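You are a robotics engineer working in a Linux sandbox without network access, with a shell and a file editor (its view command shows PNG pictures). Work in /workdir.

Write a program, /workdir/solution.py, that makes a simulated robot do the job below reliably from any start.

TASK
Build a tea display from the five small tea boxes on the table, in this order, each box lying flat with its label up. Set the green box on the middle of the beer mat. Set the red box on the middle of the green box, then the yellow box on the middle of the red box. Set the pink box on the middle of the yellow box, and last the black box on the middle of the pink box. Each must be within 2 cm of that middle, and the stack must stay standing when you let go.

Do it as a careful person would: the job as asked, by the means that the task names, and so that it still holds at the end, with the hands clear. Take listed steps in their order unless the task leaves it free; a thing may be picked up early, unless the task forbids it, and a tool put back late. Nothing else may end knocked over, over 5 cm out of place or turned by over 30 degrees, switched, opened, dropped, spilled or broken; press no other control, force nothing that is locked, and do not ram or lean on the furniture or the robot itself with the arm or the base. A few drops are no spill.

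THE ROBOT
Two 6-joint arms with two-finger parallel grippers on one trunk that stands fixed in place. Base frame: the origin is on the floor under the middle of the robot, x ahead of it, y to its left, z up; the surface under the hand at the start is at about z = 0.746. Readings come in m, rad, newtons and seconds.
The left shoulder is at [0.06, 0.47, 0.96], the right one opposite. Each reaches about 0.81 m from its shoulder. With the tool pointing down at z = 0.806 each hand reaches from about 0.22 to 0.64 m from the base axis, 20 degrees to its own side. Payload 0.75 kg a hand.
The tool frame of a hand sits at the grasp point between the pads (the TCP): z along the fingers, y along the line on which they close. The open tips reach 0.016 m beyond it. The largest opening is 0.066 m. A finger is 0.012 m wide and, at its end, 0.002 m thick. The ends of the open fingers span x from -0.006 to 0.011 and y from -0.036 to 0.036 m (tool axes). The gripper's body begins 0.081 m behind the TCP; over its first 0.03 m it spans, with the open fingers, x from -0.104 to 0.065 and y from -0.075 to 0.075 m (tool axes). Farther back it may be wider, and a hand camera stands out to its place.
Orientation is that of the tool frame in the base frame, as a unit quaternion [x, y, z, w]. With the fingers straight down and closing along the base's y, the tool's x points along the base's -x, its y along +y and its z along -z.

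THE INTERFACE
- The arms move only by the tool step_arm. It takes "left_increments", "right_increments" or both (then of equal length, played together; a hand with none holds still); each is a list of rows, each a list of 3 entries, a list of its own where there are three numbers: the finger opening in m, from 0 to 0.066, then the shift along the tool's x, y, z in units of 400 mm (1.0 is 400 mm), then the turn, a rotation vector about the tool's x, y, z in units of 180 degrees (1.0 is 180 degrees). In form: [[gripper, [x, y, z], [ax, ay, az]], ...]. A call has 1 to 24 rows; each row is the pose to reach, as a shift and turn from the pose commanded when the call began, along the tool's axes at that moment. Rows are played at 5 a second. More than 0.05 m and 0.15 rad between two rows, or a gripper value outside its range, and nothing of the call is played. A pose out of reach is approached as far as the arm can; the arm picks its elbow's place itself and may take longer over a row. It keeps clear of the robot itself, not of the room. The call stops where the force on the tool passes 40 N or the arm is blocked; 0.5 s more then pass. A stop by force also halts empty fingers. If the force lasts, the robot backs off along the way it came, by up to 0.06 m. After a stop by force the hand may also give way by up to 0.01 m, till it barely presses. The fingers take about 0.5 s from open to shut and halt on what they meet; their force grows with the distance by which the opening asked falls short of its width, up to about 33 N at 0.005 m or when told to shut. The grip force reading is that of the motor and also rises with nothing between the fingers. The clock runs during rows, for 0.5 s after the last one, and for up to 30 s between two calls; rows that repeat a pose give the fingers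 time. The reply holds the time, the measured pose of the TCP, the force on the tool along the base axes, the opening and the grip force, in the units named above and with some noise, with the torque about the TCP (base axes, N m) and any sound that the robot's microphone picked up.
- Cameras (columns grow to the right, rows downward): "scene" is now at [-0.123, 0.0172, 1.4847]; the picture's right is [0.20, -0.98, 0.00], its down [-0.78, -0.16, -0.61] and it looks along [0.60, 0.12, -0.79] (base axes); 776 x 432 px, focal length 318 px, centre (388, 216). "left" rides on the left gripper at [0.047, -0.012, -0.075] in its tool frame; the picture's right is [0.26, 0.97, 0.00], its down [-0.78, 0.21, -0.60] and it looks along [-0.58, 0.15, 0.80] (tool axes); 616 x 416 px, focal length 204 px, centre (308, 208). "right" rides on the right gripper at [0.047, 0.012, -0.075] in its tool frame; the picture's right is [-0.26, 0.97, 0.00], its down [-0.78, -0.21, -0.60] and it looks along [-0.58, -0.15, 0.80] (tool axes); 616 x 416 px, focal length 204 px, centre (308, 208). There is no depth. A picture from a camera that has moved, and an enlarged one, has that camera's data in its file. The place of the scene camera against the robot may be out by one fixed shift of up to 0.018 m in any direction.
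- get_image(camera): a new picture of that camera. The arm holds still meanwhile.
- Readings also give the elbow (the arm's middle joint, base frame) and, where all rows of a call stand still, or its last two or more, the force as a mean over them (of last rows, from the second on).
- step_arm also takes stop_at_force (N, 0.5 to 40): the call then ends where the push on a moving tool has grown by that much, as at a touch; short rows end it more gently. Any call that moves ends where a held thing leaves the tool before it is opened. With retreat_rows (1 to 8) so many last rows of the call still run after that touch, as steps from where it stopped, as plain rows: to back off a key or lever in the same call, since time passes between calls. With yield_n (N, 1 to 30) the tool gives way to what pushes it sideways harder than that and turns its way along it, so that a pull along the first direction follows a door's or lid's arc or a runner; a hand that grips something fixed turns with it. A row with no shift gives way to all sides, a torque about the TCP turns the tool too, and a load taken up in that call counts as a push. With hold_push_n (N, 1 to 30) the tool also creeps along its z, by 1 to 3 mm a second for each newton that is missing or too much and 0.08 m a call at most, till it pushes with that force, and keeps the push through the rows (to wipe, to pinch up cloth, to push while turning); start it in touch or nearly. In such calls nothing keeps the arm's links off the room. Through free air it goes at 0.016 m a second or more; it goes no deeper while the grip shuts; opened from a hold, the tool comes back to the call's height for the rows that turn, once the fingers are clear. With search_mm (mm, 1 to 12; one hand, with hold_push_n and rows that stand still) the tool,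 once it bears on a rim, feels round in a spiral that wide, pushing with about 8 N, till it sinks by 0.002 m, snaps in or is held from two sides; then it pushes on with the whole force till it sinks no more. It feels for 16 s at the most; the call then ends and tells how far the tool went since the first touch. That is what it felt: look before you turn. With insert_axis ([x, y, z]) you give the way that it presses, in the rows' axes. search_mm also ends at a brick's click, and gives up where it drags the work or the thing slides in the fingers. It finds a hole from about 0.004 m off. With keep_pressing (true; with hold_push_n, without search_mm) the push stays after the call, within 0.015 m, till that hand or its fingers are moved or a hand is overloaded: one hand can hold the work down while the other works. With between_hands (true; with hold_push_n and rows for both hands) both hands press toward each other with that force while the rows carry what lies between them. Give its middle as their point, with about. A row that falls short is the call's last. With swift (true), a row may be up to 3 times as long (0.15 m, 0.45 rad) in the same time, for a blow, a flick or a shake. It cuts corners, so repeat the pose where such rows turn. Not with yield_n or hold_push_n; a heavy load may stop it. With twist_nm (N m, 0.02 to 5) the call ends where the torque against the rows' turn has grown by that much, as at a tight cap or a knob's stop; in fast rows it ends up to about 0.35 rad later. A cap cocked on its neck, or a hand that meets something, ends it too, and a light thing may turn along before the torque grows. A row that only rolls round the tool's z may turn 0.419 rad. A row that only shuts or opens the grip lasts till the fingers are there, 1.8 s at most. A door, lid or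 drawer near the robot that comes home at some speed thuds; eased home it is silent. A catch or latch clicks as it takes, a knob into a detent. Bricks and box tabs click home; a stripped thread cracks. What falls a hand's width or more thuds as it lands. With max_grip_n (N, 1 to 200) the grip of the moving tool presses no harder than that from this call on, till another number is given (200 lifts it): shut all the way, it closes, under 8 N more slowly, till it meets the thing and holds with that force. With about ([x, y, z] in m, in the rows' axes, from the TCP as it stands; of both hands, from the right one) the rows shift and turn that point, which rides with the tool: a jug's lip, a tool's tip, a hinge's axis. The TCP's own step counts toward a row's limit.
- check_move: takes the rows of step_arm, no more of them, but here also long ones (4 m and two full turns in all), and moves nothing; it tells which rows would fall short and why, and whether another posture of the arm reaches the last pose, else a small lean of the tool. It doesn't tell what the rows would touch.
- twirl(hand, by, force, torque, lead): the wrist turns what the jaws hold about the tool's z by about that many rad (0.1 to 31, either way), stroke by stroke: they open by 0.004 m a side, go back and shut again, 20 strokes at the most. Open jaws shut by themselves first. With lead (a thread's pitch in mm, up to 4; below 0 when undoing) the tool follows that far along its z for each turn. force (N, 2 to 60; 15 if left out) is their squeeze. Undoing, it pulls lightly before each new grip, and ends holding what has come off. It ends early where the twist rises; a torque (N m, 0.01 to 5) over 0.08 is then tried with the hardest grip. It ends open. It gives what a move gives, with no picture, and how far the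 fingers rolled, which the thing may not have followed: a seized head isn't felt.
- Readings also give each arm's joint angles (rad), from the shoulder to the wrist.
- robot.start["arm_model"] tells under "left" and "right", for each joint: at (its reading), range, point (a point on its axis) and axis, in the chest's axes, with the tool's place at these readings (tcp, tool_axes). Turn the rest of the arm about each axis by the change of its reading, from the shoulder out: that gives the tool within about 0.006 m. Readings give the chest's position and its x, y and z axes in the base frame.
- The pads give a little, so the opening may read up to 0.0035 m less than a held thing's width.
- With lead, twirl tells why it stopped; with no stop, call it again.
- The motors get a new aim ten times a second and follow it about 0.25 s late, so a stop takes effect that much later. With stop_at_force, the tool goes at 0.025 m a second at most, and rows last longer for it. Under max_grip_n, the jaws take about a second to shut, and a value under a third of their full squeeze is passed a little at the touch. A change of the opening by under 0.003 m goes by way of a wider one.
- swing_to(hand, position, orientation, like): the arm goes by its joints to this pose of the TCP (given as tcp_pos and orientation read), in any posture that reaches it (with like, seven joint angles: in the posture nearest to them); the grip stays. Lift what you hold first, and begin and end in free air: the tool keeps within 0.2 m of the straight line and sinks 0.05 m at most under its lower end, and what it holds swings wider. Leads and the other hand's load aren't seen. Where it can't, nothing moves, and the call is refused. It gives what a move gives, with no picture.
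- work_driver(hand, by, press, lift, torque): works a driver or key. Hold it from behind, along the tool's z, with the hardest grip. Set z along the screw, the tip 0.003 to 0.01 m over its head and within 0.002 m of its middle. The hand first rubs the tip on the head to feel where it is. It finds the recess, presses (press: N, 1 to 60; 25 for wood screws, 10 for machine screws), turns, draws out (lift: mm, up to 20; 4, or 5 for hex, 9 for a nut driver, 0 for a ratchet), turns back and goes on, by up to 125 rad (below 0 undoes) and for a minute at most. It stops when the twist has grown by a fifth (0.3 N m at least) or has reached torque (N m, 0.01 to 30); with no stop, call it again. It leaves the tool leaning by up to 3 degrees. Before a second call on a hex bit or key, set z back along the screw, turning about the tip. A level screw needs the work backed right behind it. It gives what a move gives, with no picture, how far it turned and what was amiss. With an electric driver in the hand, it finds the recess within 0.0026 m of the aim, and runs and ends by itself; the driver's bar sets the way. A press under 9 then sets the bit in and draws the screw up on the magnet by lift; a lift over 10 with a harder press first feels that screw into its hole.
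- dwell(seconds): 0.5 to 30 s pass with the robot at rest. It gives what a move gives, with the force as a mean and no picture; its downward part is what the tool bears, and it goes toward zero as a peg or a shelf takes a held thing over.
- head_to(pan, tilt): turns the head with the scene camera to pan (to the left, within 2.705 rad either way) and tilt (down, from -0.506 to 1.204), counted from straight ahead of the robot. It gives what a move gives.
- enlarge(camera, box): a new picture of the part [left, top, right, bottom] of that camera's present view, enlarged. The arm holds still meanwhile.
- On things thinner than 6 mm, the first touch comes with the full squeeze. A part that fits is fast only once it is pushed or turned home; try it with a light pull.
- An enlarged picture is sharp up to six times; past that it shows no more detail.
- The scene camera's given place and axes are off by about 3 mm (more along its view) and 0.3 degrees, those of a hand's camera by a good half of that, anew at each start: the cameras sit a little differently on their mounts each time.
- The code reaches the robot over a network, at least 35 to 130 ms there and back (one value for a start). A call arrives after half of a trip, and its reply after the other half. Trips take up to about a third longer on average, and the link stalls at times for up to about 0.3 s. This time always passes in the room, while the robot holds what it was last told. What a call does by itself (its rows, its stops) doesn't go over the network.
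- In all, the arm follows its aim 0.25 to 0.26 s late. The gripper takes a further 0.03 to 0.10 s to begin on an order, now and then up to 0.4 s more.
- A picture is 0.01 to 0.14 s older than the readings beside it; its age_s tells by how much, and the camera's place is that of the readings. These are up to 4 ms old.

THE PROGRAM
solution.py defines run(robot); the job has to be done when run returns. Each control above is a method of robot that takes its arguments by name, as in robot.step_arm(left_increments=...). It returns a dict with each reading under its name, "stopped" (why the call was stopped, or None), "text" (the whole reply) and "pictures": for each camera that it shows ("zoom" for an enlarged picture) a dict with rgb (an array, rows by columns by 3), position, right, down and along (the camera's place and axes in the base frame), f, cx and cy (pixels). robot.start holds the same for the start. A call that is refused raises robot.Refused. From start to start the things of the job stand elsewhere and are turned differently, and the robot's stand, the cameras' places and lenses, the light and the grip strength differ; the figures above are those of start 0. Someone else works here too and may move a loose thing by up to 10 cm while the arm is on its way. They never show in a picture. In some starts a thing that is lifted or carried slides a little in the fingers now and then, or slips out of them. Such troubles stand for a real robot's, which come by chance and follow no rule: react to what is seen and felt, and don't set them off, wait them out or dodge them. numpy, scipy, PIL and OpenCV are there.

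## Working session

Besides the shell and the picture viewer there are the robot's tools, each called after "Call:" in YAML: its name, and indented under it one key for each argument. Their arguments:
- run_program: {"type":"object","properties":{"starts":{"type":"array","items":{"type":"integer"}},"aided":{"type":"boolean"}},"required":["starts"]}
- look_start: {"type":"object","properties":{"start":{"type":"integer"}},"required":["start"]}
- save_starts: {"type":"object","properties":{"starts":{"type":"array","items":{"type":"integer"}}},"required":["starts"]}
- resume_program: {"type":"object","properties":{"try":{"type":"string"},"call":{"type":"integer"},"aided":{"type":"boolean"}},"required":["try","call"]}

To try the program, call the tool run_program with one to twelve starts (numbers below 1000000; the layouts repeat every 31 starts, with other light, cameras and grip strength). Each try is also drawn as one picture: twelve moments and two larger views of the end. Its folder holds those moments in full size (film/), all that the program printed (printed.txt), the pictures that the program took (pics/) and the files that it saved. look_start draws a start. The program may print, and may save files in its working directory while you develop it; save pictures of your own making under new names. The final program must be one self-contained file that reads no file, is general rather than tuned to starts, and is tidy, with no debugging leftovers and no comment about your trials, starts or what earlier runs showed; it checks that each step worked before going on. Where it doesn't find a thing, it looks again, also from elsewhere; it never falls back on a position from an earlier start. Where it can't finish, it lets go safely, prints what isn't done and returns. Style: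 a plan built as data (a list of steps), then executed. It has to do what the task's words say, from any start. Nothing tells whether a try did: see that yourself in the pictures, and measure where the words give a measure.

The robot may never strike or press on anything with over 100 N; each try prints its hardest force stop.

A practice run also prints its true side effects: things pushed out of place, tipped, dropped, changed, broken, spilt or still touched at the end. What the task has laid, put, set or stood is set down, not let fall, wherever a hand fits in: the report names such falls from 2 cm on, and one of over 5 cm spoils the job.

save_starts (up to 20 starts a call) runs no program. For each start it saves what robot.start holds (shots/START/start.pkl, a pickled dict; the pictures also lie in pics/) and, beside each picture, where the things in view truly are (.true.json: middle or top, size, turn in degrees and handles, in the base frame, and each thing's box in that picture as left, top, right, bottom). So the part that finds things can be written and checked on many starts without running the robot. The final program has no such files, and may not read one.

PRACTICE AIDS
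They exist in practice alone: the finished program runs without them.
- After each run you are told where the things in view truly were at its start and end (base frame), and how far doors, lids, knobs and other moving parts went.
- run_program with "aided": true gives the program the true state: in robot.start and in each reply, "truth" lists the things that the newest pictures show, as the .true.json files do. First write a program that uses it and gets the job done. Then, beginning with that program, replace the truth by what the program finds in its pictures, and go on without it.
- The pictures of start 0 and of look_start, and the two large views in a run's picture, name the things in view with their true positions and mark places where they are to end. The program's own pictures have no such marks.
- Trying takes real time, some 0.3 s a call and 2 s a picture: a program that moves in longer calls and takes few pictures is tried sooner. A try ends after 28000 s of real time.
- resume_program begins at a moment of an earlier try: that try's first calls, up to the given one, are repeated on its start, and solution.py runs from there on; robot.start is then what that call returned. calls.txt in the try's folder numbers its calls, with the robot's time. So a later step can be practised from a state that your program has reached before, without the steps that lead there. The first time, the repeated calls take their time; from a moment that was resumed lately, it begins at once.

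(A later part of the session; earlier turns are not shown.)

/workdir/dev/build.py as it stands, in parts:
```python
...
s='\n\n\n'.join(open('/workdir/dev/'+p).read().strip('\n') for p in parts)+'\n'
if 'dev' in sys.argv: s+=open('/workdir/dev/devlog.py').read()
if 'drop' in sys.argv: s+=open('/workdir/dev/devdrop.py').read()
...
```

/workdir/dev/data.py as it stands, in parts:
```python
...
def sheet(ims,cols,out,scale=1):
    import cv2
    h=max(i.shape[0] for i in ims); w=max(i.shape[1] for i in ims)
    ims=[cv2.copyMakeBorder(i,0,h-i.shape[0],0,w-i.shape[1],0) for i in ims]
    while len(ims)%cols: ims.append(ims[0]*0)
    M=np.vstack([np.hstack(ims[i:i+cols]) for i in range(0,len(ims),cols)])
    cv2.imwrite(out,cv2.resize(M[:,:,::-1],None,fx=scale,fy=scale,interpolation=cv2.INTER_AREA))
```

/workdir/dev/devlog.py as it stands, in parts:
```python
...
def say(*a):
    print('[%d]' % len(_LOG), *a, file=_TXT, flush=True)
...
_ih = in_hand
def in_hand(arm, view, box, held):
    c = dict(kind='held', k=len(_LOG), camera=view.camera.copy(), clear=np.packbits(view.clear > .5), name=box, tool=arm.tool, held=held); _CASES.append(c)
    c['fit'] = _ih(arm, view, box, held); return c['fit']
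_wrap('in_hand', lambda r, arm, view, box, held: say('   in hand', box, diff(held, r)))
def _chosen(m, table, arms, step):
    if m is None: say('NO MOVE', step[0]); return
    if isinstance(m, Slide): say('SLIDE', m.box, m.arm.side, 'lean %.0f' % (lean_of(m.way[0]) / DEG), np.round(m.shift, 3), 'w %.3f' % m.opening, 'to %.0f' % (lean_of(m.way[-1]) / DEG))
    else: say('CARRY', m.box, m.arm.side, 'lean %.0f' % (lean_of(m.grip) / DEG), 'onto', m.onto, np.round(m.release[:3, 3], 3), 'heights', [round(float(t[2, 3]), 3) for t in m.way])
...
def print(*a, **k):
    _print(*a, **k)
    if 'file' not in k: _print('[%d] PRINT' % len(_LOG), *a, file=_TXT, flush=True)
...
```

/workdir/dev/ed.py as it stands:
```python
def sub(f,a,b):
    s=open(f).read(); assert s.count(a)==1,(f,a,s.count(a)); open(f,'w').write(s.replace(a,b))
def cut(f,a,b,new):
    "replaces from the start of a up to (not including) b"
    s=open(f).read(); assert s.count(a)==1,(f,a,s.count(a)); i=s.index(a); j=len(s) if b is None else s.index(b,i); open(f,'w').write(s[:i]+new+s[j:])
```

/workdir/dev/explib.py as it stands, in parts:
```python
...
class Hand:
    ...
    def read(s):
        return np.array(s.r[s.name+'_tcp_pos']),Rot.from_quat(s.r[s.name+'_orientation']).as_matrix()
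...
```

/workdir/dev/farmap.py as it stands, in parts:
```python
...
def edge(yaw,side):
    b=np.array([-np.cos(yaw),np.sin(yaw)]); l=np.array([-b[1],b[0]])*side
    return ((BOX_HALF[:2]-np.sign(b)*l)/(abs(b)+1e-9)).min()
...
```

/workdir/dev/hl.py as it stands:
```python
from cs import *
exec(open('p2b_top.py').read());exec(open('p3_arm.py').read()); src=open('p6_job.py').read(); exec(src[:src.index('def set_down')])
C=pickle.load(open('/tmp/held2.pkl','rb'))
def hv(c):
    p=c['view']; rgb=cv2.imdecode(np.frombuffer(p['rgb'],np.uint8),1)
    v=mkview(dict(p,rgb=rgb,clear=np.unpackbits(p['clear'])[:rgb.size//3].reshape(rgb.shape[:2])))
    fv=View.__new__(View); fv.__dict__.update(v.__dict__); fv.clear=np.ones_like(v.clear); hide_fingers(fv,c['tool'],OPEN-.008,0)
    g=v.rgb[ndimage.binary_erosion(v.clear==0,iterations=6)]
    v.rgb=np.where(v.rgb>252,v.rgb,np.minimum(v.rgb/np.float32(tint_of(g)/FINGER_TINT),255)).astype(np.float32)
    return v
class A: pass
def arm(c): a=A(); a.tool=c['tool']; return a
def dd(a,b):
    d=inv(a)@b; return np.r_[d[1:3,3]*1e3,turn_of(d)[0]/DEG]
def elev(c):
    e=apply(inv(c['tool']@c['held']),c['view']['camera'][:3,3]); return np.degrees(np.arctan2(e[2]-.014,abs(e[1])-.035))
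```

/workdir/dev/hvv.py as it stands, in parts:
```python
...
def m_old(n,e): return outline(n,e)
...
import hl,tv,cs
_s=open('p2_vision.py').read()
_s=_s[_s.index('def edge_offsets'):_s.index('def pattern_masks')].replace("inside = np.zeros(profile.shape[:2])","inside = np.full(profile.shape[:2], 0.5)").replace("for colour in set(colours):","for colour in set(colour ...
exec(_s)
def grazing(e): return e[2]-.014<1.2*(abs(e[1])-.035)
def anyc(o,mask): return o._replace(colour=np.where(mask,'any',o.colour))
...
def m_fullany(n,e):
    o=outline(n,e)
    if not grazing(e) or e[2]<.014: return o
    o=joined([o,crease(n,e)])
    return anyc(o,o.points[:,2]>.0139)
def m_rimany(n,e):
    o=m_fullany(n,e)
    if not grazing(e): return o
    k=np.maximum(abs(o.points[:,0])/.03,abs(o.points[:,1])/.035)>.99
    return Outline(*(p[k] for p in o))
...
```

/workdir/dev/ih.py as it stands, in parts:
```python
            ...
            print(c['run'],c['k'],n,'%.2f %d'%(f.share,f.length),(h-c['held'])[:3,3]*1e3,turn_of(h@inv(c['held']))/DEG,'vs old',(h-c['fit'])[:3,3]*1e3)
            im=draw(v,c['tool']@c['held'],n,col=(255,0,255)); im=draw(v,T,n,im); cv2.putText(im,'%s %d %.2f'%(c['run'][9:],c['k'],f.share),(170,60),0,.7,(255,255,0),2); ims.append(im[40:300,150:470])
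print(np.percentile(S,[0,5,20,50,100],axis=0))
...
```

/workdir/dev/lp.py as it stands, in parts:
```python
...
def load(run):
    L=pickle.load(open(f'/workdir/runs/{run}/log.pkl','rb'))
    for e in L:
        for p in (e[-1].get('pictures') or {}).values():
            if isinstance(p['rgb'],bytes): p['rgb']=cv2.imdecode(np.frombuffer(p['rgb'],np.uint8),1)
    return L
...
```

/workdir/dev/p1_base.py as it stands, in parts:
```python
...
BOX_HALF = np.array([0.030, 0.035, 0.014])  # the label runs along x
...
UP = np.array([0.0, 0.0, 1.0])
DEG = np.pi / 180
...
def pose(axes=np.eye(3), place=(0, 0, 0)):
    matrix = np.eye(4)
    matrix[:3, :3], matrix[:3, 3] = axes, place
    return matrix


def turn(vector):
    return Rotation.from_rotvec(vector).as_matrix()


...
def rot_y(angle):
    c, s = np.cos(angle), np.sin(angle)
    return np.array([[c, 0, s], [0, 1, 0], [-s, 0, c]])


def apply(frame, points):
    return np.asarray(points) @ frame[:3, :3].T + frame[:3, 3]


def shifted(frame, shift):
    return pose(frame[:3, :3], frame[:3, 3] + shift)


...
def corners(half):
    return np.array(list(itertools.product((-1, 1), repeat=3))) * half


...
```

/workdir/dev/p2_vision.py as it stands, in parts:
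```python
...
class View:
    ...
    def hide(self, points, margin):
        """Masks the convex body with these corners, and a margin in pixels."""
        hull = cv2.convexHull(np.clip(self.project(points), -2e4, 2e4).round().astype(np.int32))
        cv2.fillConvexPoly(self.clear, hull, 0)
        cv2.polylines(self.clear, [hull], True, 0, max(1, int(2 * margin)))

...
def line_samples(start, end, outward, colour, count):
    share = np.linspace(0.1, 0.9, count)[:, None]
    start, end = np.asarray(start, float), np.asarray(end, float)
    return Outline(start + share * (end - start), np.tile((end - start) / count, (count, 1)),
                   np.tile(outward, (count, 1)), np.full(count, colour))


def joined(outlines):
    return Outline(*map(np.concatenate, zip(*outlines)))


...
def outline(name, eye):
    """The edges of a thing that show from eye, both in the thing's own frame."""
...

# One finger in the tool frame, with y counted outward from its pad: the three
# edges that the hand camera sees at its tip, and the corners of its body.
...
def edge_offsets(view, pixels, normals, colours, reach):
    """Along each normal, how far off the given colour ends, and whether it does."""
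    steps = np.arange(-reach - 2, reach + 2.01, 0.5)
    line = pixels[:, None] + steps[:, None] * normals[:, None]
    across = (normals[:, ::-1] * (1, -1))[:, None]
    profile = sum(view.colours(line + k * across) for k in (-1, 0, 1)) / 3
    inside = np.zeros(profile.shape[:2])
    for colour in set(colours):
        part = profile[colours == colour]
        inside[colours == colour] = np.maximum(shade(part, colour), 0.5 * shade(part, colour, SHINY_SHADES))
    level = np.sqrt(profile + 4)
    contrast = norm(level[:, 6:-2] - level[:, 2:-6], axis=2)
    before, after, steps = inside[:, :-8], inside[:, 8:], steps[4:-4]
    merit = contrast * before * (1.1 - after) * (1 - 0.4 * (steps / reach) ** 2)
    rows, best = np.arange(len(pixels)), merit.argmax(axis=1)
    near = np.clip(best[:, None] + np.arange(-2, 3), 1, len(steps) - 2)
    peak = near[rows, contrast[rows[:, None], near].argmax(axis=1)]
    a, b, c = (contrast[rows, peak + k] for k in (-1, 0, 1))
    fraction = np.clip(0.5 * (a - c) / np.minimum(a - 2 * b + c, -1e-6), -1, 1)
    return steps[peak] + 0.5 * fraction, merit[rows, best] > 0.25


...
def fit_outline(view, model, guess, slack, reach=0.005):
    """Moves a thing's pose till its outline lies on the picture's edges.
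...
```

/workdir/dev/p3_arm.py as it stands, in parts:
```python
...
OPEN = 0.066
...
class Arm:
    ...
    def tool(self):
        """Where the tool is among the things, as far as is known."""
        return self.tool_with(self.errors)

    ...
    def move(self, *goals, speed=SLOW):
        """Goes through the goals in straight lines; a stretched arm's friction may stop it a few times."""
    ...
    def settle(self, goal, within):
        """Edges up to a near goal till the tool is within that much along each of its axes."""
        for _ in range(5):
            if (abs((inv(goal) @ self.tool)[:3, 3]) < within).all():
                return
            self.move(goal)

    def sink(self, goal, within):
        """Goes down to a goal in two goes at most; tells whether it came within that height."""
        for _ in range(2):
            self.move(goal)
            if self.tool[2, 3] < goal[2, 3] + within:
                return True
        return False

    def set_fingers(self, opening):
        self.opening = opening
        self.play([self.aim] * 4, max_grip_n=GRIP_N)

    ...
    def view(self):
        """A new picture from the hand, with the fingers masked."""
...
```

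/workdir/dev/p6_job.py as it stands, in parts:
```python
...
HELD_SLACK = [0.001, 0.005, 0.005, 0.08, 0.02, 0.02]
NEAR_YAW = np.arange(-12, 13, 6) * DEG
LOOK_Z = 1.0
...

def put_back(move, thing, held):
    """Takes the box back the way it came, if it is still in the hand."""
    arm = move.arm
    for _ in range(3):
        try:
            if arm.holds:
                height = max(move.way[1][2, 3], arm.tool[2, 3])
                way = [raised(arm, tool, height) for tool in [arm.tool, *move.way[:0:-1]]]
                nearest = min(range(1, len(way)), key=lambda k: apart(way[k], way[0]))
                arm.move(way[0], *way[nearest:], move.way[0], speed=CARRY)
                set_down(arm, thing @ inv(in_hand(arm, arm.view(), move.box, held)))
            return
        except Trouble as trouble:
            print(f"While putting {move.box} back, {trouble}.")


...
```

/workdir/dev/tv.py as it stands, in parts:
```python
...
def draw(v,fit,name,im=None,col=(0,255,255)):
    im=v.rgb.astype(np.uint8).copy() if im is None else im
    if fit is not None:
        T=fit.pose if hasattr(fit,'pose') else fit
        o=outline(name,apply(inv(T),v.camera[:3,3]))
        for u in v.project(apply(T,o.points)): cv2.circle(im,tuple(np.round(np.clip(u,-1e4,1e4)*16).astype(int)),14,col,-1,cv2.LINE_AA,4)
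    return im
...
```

View /workdir/dev/a.png

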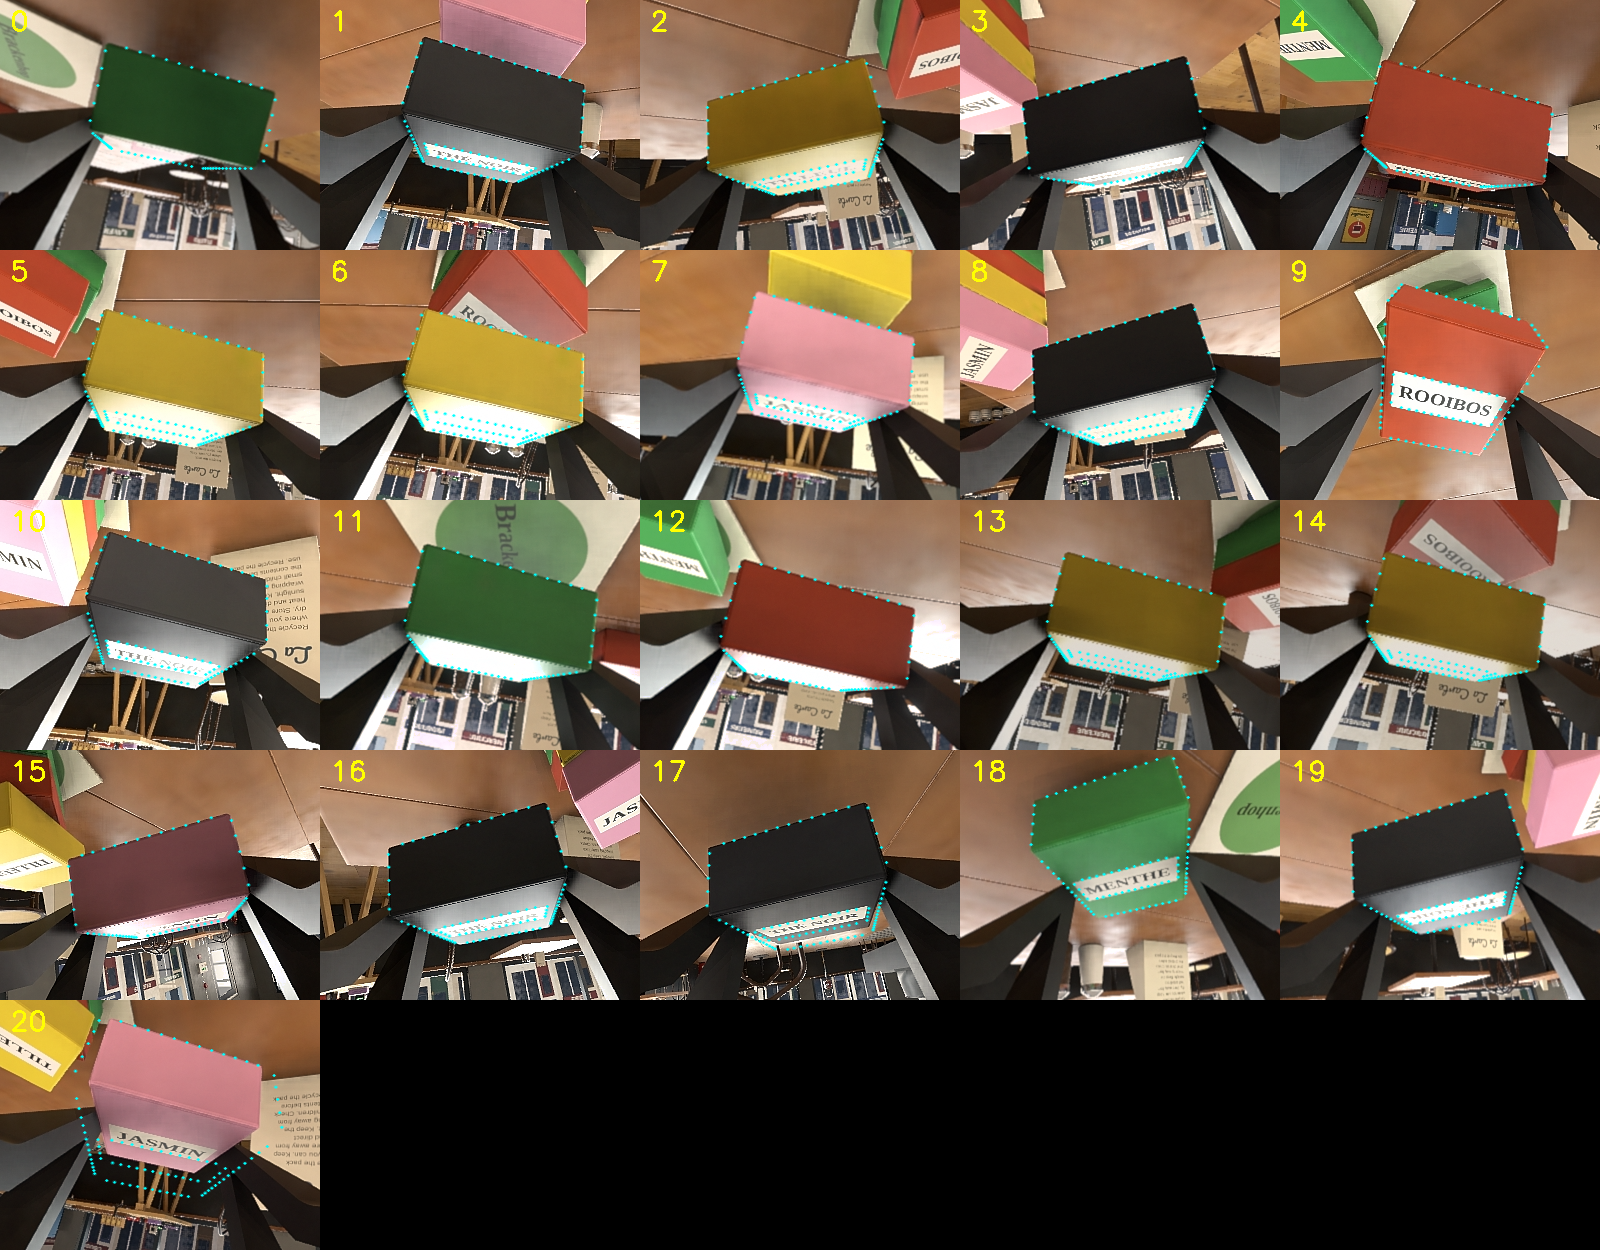

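View /workdir/dev/b.png

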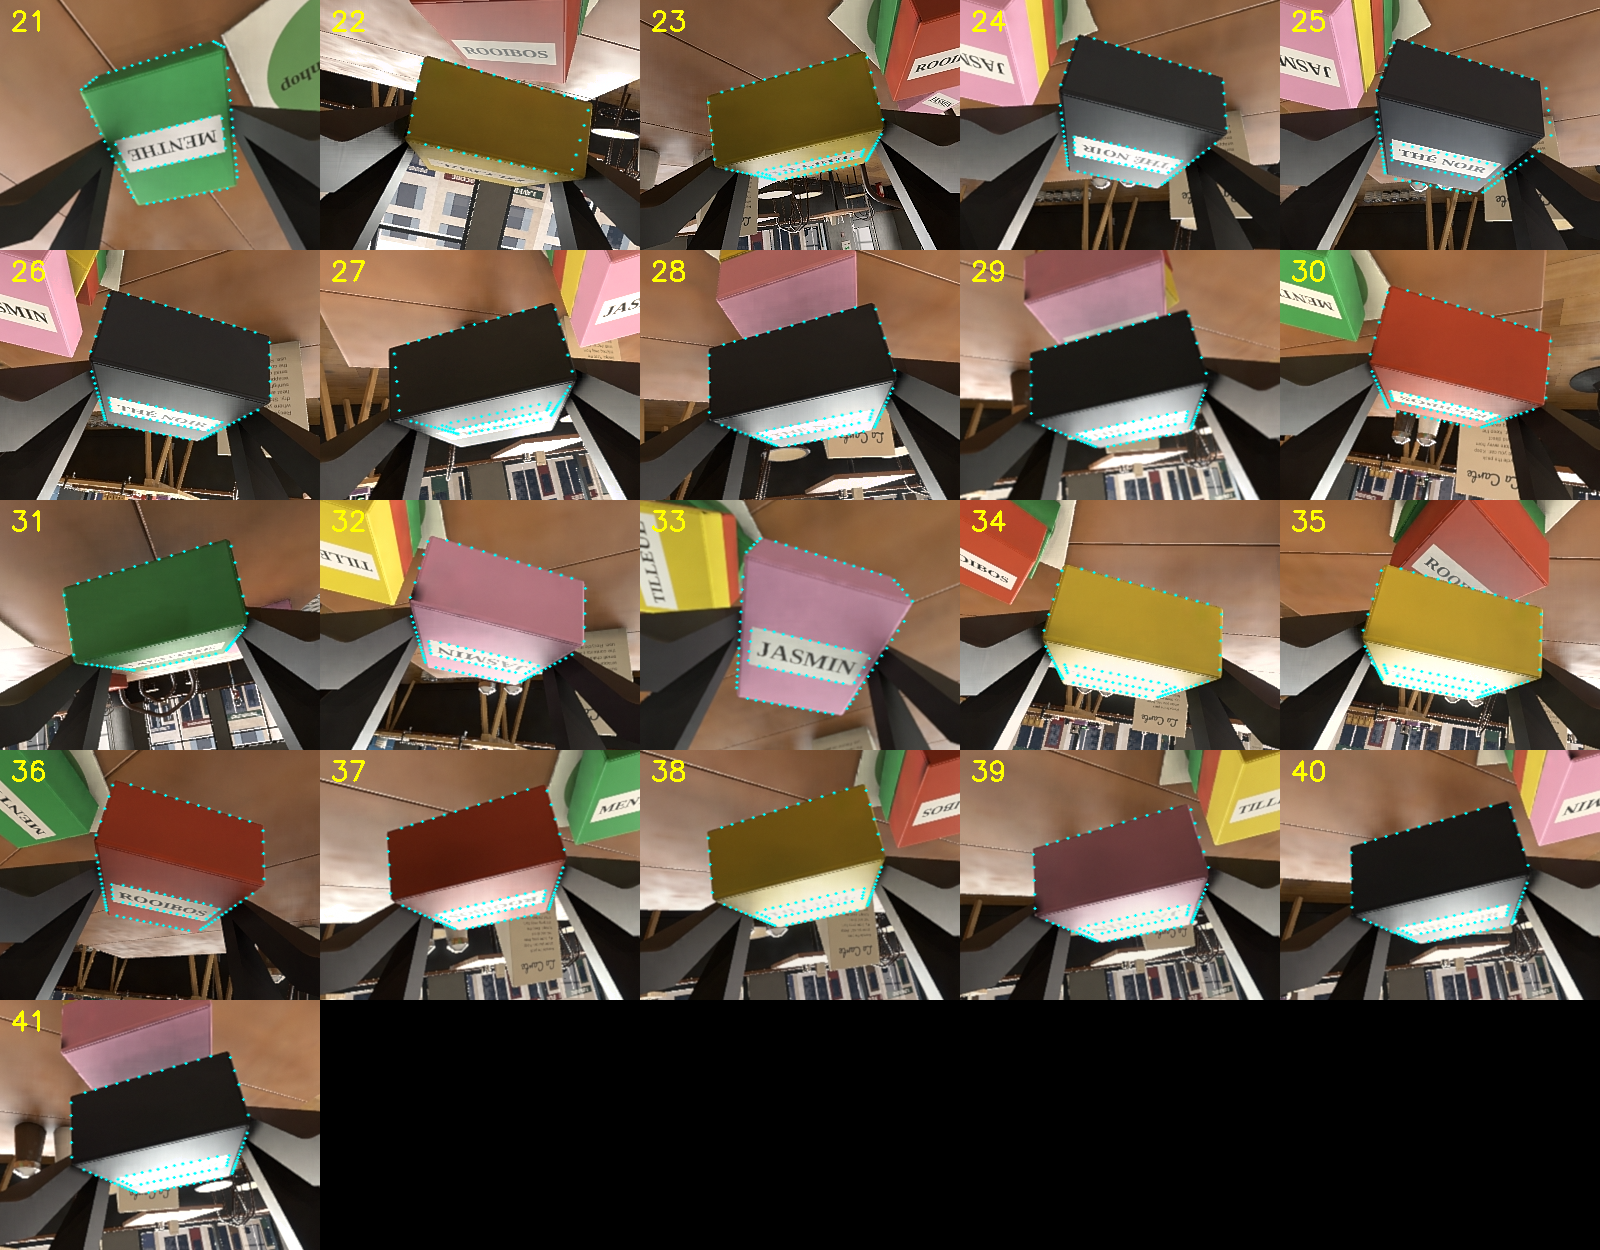

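```bash
cd /workdir/dev; cat > h5.py <<'E'
from hvv import *
# references
refs={}
for i,c in enumerate(C):
    v=hv(c); n=c['name']; T=c['tool']
    best=None
    for h in (c['fit'],c['held']):
        for m in (m_old,m_endany,m_rimany):
            f=fit_outline(v,lambda e:m(n,e),T@h,HELD_SLACK)
            g=fit_outline(v,lambda e:m_rimany(n,e),f.pose,HELD_SLACK,.001)
            if best is None or g.share>best.share+.01: best=g
            if best.share>.93: break
        if best.share>.93: break
    o=fit_outline(v,lambda e:m_old(n,e),best.pose,HELD_SLACK,.001)
    refs[i]=(inv(T)@best.pose,best.share,o.share,elev(c),n)
pickle.dump(refs,open('/tmp/refs.pkl','wb'))
S=np.array([r[1:4] for r in refs.values()]); print(np.percentile(S[:,0],[0,1,2,5,10,25,50]), (S[:,0]>.82).sum(), ((S[:,0]>.82)&(S[:,1]<.7)).sum())
ims=[]
for i in np.argsort(S[:,0])[:25]:
    c=C[i]; v=hv(c); im=draw(v,c['tool']@refs[i][0],c['name']); cv2.putText(im,'%s %d %.2f'%(c['run'].replace('start',''),c['k'],S[i,0]),(145,65),0,.6,(255,255,0),2); ims.append(im[40:290,140:460])
sheet(ims,5,'a.png',1.0)
E
time python3 h5.py
```

```text
[0.   0.35 0.52 0.72 0.78 0.86 0.93] 702 40
real	2m7.703s
user	2m3.710s
sys	0m0.685s
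```

View /workdir/dev/a.png

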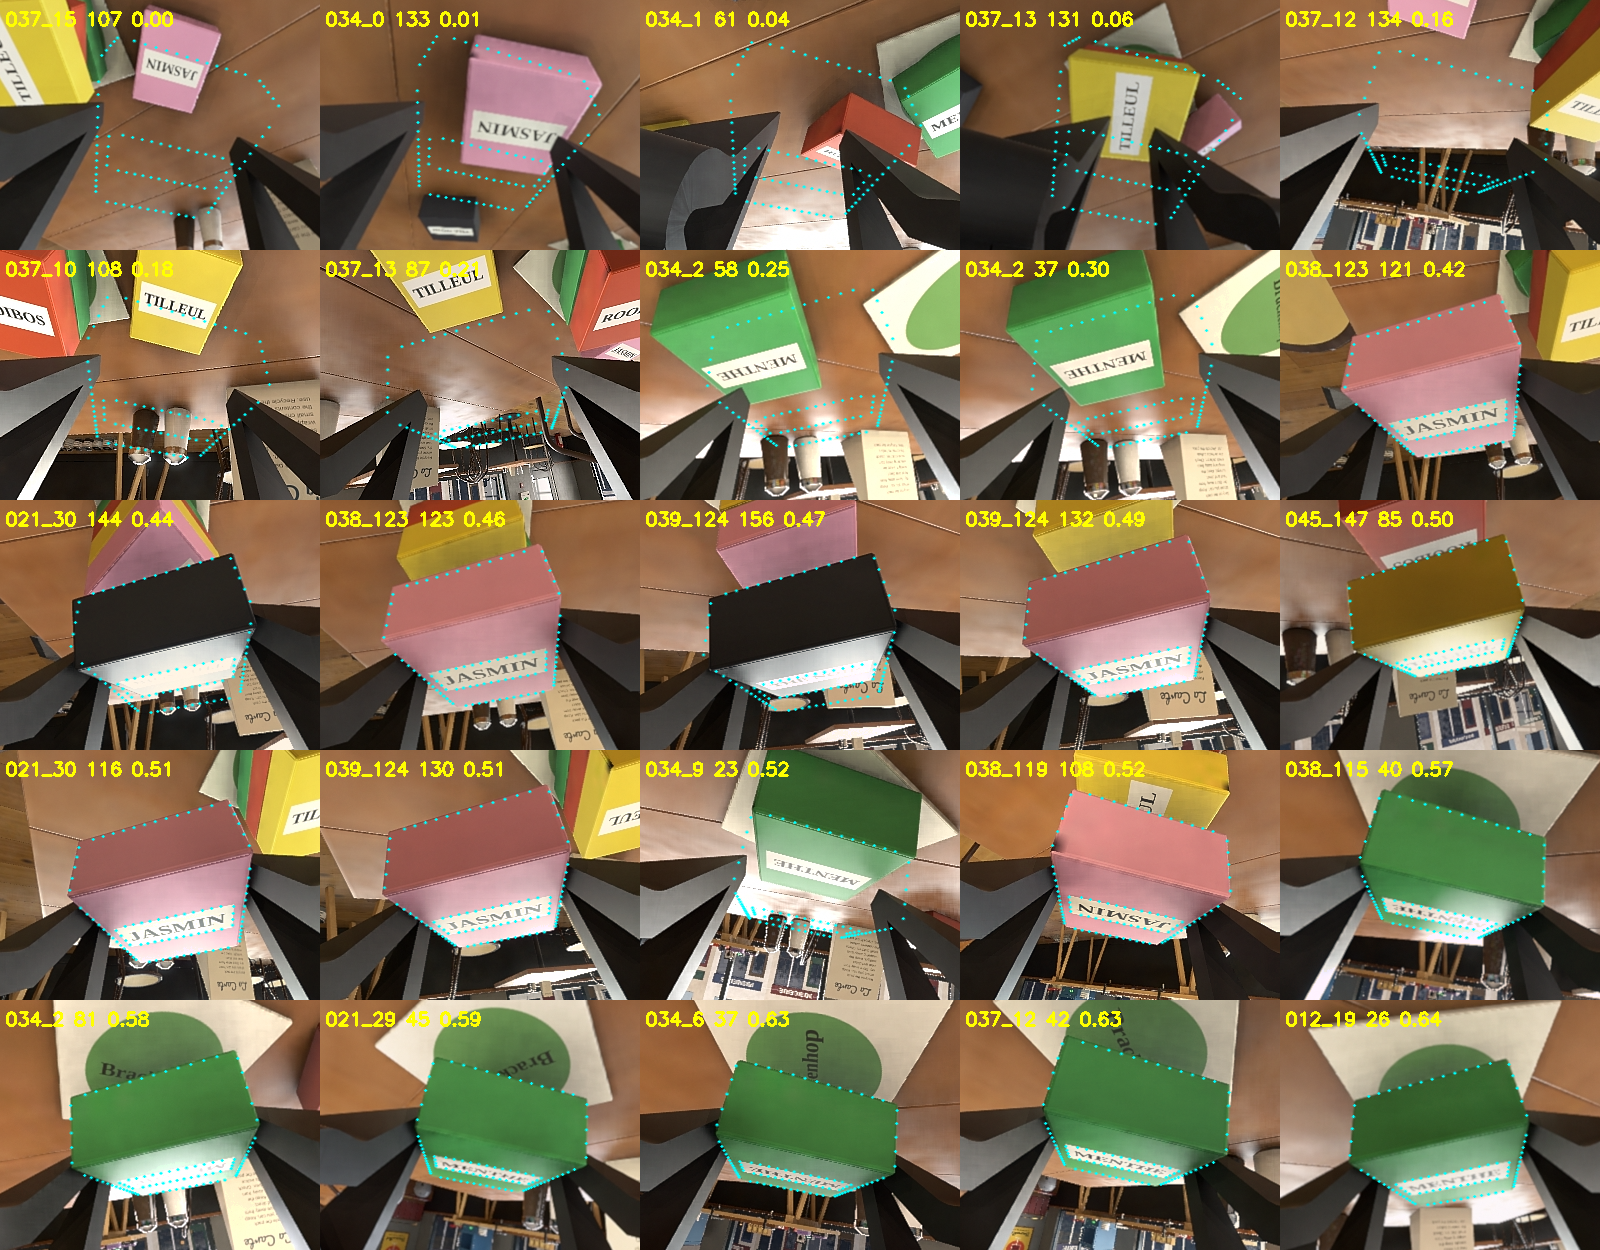

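```bash
cd /workdir/dev; cat >> hvv.py <<'E'
def m_allany(n,e):
    o=m_fullany(n,e); return anyc(o,np.ones(len(o.points),bool))
def m_rimall(n,e):
    o=m_rimany(n,e); return anyc(o,np.ones(len(o.points),bool))
MODELS=dict(old=m_old,rimany=m_rimany,fullany=m_fullany,allany=m_allany)
E
cat > h6.py <<'E'
from hvv import *
import sys
part=int(sys.argv[1]); refs=pickle.load(open('/tmp/refs.pkl','rb'))
bad={('021_start30',144),('039_start124',156),('034_start9',23)}
ok=[i for i,r in refs.items() if r[1]>.41 and (C[i]['run'],C[i]['k']) not in bad]
rng=np.random.default_rng(0)
hard=[i for i in ok if refs[i][2]<.62 or refs[i][1]<.65]; easy=[i for i in ok if i not in hard]
sel=hard+hard+list(rng.choice(easy,70,replace=False)); print(len(hard),len(sel))
STARTS=sorted(itertools.product((0,1,2,3,4,-1),(0,-1,1,-2,2)),key=lambda s:abs(s[0])+abs(s[1]))
out=[]
for j,i in enumerate(sel):
    still=j<len(hard) or (j>=2*len(hard) and rng.random()<.2)
    drop,sw=(0,0) if still else (rng.uniform(.003,.02),rng.normal(0,7)*DEG)
    e=rng.normal(0,1,3)*(.0013,.0015,1*DEG)
    if j%2!=part: continue
    c=C[i]; v=hv(c); n=c['name']; T=c['tool']; ref=refs[i][0]
    prior=pose(rot_y(-sw))@ref@pose(turn((e[2],0,0)),(0,e[0],e[1]+drop))
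    res={}
    for k,m in MODELS.items():
        res[k]=[]
        for d,s in STARTS:
            f=fit_outline(v,lambda e:m(n,e),T@pose(rot_y(.12*s))@prior@pose(place=(0,0,-.005*d)),HELD_SLACK)
            res[k].append([d,s,f.share,f.length,f.visible,*dd(T@ref,f.pose),*dd(T@prior,f.pose)])
    cur=dd(ref,in_hand(arm(c),hv(c),n,prior))
    out.append(dict(i=i,still=still,hard=j<2*len(hard),res={k:np.array(r) for k,r in res.items()},cur=cur,prior=dd(ref,prior),name=n))
pickle.dump(out,open('/tmp/h6_%d.pkl'%part,'wb'))
E
export OMP_NUM_THREADS=1 OPENBLAS_NUM_THREADS=1; (python3 h6.py 0 & python3 h6.py 1; wait)
```

```text
50 170
50 170
```

```bash
cd /workdir/dev; cat > h7.py <<'E'
import pickle,numpy as np
O=pickle.load(open('/tmp/h6_0.pkl','rb'))+pickle.load(open('/tmp/h6_1.pkl','rb'))
def err(e): return max(abs(e[0])/3.5,abs(e[1])/3,abs(e[2])/5)
def rep(name,E,n=0):
    E=np.array(E); st=np.array([o['still'] for o in O])
    print('%-40s still>1: %d >2: %d of %d | slip>1: %d >2: %d of %d  fits %.1f'%(name,(E[st]>1).sum(),(E[st]>2).sum(),st.sum(),(E[~st]>1).sum(),(E[~st]>2).sum(),(~st).sum(),n))
rep('current',[err(o['cur']) for o in O]); rep('prior',[err(o['prior']) for o in O])
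for k in O[0]['res']:
    for sc in ('len','share','both'):
        for enough in (.85,.93):
          for pen in (.02,):
            E=[];N=[]
            for o in O:
                best=None;n=0
                for r in o['res'][k]:
                    s={'len':r[3],'share':r[2],'both':np.sqrt(r[2]*r[3])}[sc]*(1-pen*(abs(r[0])+abs(r[1]))); n+=1
                    if best is None or s>best[0]: best=(s,r)
                    if best[1][2]>enough: break
                E.append(err(best[1][5:8])); N.append(n)
            rep('%s %s %.2f %.2f'%(k,sc,enough,pen),E,np.mean(N))
E
python3 h7.py
```

```text
current                                  still>1: 5 >2: 3 of 61 | slip>1: 26 >2: 24 of 109  fits 0.0
prior                                    still>1: 0 >2: 0 of 61 | slip>1: 106 >2: 94 of 109  fits 0.0
old len 0.85 0.02                        still>1: 9 >2: 5 of 61 | slip>1: 9 >2: 3 of 109  fits 23.4
old len 0.93 0.02                        still>1: 9 >2: 5 of 61 | slip>1: 9 >2: 3 of 109  fits 25.8
old share 0.85 0.02                      still>1: 17 >2: 8 of 61 | slip>1: 19 >2: 11 of 109  fits 23.3
old share 0.93 0.02                      still>1: 17 >2: 8 of 61 | slip>1: 19 >2: 11 of 109  fits 25.8
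old both 0.85 0.02                       still>1: 10 >2: 5 of 61 | slip>1: 12 >2: 6 of 109  fits 23.3
old both 0.93 0.02                       still>1: 10 >2: 5 of 61 | slip>1: 12 >2: 6 of 109  fits 25.8
rimany len 0.85 0.02                     still>1: 2 >2: 1 of 61 | slip>1: 4 >2: 2 of 109  fits 16.3
rimany len 0.93 0.02                     still>1: 2 >2: 1 of 61 | slip>1: 4 >2: 2 of 109  fits 20.0
rimany share 0.85 0.02                   still>1: 2 >2: 1 of 61 | slip>1: 6 >2: 4 of 109  fits 16.3
rimany share 0.93 0.02                   still>1: 2 >2: 1 of 61 | slip>1: 6 >2: 4 of 109  fits 20.0
rimany both 0.85 0.02                    still>1: 2 >2: 1 of 61 | slip>1: 4 >2: 2 of 109  fits 16.3
rimany both 0.93 0.02                    still>1: 2 >2: 1 of 61 | slip>1: 4 >2: 2 of 109  fits 20.0
fullany len 0.85 0.02                    still>1: 1 >2: 0 of 61 | slip>1: 3 >2: 2 of 109  fits 22.2
fullany len 0.93 0.02                    still>1: 1 >2: 0 of 61 | slip>1: 3 >2: 2 of 109  fits 26.4
fullany share 0.85 0.02                  still>1: 0 >2: 0 of 61 | slip>1: 5 >2: 5 of 109  fits 22.1
fullany share 0.93 0.02                  still>1: 0 >2: 0 of 61 | slip>1: 5 >2: 5 of 109  fits 26.1
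fullany both 0.85 0.02                   still>1: 0 >2: 0 of 61 | slip>1: 2 >2: 2 of 109  fits 22.1
fullany both 0.93 0.02                   still>1: 0 >2: 0 of 61 | slip>1: 2 >2: 2 of 109  fits 26.2
allany len 0.85 0.02                     still>1: 0 >2: 0 of 61 | slip>1: 2 >2: 2 of 109  fits 19.2
allany len 0.93 0.02                     still>1: 0 >2: 0 of 61 | slip>1: 2 >2: 2 of 109  fits 25.0
allany share 0.85 0.02                   still>1: 3 >2: 1 of 61 | slip>1: 10 >2: 9 of 109  fits 18.8
allany share 0.93 0.02                   still>1: 3 >2: 1 of 61 | slip>1: 10 >2: 9 of 109  fits 24.7
allany both 0.85 0.02                    still>1: 0 >2: 0 of 61 | slip>1: 1 >2: 1 of 109  fits 19.1
allany both 0.93 0.02                    still>1: 0 >2: 0 of 61 | slip>1: 1 >2: 1 of 109  fits 24.9
```

```bash
cd /workdir/dev; grep -n "in_hand\|HELD_SLACK" *.py | grep -v "^h[0-9l]\|^hvv\|^ih" | cut -c1-170
python3 - <<'E'
from ed import *
sub('p2_vision.py','''    """Along each normal, how far off the given colour ends, and whether it does."""''','''    """Along each normal, how far off the given colour ends, and whether it does; "any" takes every edge."""''')
sub('p2_vision.py','''    inside = np.zeros(profile.shape[:2])
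    for colour in set(colours):''','''    inside = np.full(profile.shape[:2], 0.5)
    for colour in set(colours) - {"any"}:''')
sub('p2_vision.py','''# One finger in the tool frame,''','''def held_outline(eye):
    """The edges of a box in the hand, by contrast alone: seen so flat, its top may shine white."""
    x, y, z = BOX_HALF * (1, np.sign(eye[1]), 1)
    return joined([outline("any", eye), line_samples((-x, y, z), (x, y, z), UP, "any", 12)])


# One finger in the tool frame,''')
cut('p6_job.py','def in_hand(','def put_back(','''def in_hand(arm, view, held):
    """The held box's pose in the tool frame, as it may have sunk and swung; masks it in the view."""
    rated = [(150, arm.tool @ held)]
    for drop, swing in SLIPS:
        guess = arm.tool @ pose(rot_y(0.12 * swing)) @ held @ pose(place=-0.005 * drop * UP)
        fit = fit_outline(view, held_outline, guess, HELD_SLACK)
        rated.append((fit.length * fit.share * 0.96 ** (abs(drop) + abs(swing)), fit.pose))
        if fit.share > 0.85:
            break
    _, box = max(rated, key=first)
    view.hide(apply(box, corners(BOX_HALF)), 4)
    return inv(arm.tool) @ box


def set_down(arm, release):
    """Lowers the box till it rests, and lets go; where the hand stays too high, it rests already."""
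    if arm.sink(shifted(release, 0.008 * UP), 0.004):
        arm.settle(shifted(release, 0.006 * UP), 0.0025)
    if arm.tool[2, 3] < release[2, 3] + 0.0095:
        arm.sink(shifted(release, -0.003 * UP), 0.004)
    arm.set_fingers(OPEN)


''')
sub('p6_job.py','''NEAR_YAW =''','''SLIPS = sorted(itertools.product(range(-1, 5), range(-2, 3)), key=lambda steps: np.abs(steps).sum())
NEAR_YAW =''')
s=open('p6_job.py').read()
s=s.replace('in_hand(arm, view, box, held)','in_hand(arm, view, held)').replace('in_hand(arm, arm.view(), move.box, held)','in_hand(arm, arm.view(), held)')
open('p6_job.py','w').write(s)
sub('devlog.py',"def in_hand(arm, view, box, held):","_BOX = ['green']\ndef in_hand(arm, view, held):\n    box = _BOX[0]")
sub('devlog.py',"_ih(arm, view, box, held)","_ih(arm, view, held)")
sub('devlog.py',"lambda r, arm, view, box, held: say('   in hand', box,","lambda r, arm, view, held: say('   in hand', _BOX[0],")
sub('devlog.py',"    if isinstance(m, Slide): say","    _BOX[0] = m.box\n    if isinstance(m, Slide): say")
E
cat > h8.py <<'E'
from hl import *
import sys,time
part=int(sys.argv[1]); refs=pickle.load(open('/tmp/refs.pkl','rb')); rng=np.random.default_rng(5+part); out=[]
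for i,c in enumerate(C):
    if i%2!=part or refs[i][1]<.41 or (c['run'],c['k'])==('034_start9',23): continue
    ref=refs[i][0]; t0=time.time()
    h=in_hand(arm(c),hv(c),c['held']); dt=time.time()-t0
    drop,sw=rng.uniform(.003,.02),rng.normal(0,7)*DEG; e=rng.normal(0,1,3)*(.0013,.0015,1*DEG)
    prior=pose(rot_y(-sw))@ref@pose(turn((e[2],0,0)),(0,e[0],e[1]+drop))
    g=in_hand(arm(c),hv(c),prior) if i%4<2 else ref
    out.append((i,h,dd(ref,h),g,dd(ref,g),dd(ref,prior),dt))
pickle.dump(out,open('/tmp/h8_%d.pkl'%part,'wb'))
E
export OMP_NUM_THREADS=1 OPENBLAS_NUM_THREADS=1; time (python3 h8.py 0 & python3 h8.py 1; wait)
cat > h9.py <<'E'
from hl import *
O=pickle.load(open('/tmp/h8_0.pkl','rb'))+pickle.load(open('/tmp/h8_1.pkl','rb')); refs=pickle.load(open('/tmp/refs.pkl','rb'))
def err(e): return max(abs(e[0])/3.5,abs(e[1])/3,abs(e[2])/5)
E=np.array([o[2] for o in O]); print(len(O),E.mean(0),E.std(0),np.percentile([o[6] for o in O],[50,90,100]))
ims=[]
for i,h,e,g,eg,ep,dt in O:
    c=C[i]
    for tag,T,x in (('real',h,e),('synth',g,eg)):
        if err(x)>1:
            print(len(ims),tag,c['run'],c['k'],c['name'],'el %d'%elev(c),x,ep if tag=='synth' else '')
            v=hv(c); im=draw(v,c['tool']@refs[i][0],c['name'],col=(255,0,255)); im=draw(v,c['tool']@T,c['name'],im); cv2.putText(im,'%d %s'%(len(ims),tag),(145,65),0,.7,(255,255,0),2); ims.append(im[40:290,140:460])
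sheet(ims[:25],5,'a.png',1.0)
E
python3 h9.py
```

```text
devlog.py:63:_ih = in_hand
devlog.py:64:def in_hand(arm, view, box, held):
devlog.py:67:_wrap('in_hand', lambda r, arm, view, box, held: say('   in hand', box, diff(held, r)))
p6_job.py:5:HELD_SLACK = [0.001, 0.005, 0.005, 0.08, 0.02, 0.02]
p6_job.py:57:def in_hand(arm, view, box, held):
p6_job.py:63:            fit = fit_outline(view, lambda eye: outline(box, eye), arm.tool @ slip @ held, HELD_SLACK)
p6_job.py:87:                set_down(arm, thing @ inv(in_hand(arm, arm.view(), move.box, held)))
p6_job.py:102:        held = in_hand(arm, view, box, held)
p6_job.py:108:            held = in_hand(arm, view, box, held)
replay.py:1:"""replay(run, upto): runs that run's own solution.py against its log; collects the inputs of find_level / in_hand."""
replay.py:17:    fl=G['find_level']; ih=G['in_hand']
replay.py:23:    def in_hand(arm,view,box,held):
replay.py:25:    G['find_level']=find_level; G['in_hand']=in_hand
828 [0.   0.12 0.01] [0.59 0.94 1.3 ] [0.05 0.49 0.78]
0 real 012_start13 56 green el 12 [-6.16  8.62 13.58] 
1 synth 012_start14 20 green el 23 [-2.15 15.13 20.59] [ 0.39 12.48  6.68]
2 real 012_start19 61 red el 13 [ 3.18  4.7  -6.11] 
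3 synth 021_start22 42 red el 24 [-4.81 21.17  8.41] [ 0.94 17.12  1.61]
4 synth 021_start22 104 pink el 24 [-3.77 18.61 15.44] [ 1.13 14.95  7.91]
5 real 021_start27 83 yellow el 12 [ 5.13 -0.73  7.52] 
6 synth 021_start29 117 pink el 23 [-1.55 14.75 21.23] [1.56 9.98 5.98]
7 real 021_start30 144 black el 42 [ -1.27  -3.71 -14.53] 
8 synth 021_start30 144 black el 42 [ -1.13  -4.26 -15.07] [ 1.43  6.47 -9.16]
9 synth 032_start4 27 green el 22 [-6.07 16.91 14.98] [-1.09 19.53  0.84]
10 real 037_start15 143 pink el 80 [ -5.82  -4.92 -11.34] 
11 synth 038_start115 64 red el 23 [-5.71 26.    0.02] [-2.51 18.74 -0.55]
12 synth 038_start118 135 black el 30 [-1.23 23.13  8.17] [ 0.99 14.27 13.73]
13 real 039_start124 156 black el 34 [ 0.57 -4.27 -9.46] 
14 synth 045_start147 83 yellow el 24 [-1.19 20.   13.52] [-0.94 16.98 -0.55]
15 synth 012_start13 98 red el 23 [-4.52 23.7   4.77] [ 0.85 20.06 -1.92]
16 synth 012_start14 22 green el 26 [-1.09 22.35  9.68] [ 1.33 15.86  1.66]
17 synth 021_start22 44 red el 25 [-1.76 22.96  7.96] [ 1.7  18.53 -6.39]
18 real 021_start27 85 yellow el 10 [-2.57  1.24 -6.56] 
19 synth 021_start27 85 yellow el 10 [  6.27  21.06 -25.23] [  1.25  17.94 -11.71]
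20 synth 032_start36 87 red el 24 [-1.78 23.5   7.06] [ 1.66 19.71 -6.99]
21 real 032_start5 41 green el 11 [-1.98 -8.59 13.01] 
22 synth 032_start5 80 red el 12 [-1.39 -4.15  6.43] [-1.61 12.36  7.59]
23 synth 034_start3 147 pink el 23 [ 6.92 -4.3  19.94] [ 1.49  5.4  20.16]
24 synth 038_start112 123 pink el 11 [ 5.21  6.78 -8.4 ] [2.56 9.29 8.02]
25 synth 038_start115 38 green el 24 [-3.29 17.95 16.78] [-1.87 14.25  9.91]
26 synth 039_start129 37 green el 25 [-4.16 23.58  5.  ] [ 0.8  19.81 -1.69]
27 synth 039_start130 57 green el 25 [-3.9  17.38 15.63] [-1.72 13.28  8.41]
28 real 045_start147 141 black el 24 [ -8.96 -20.01  15.01] 
real	2m8.026s
user	3m56.570s
sys	0m5.030s
```

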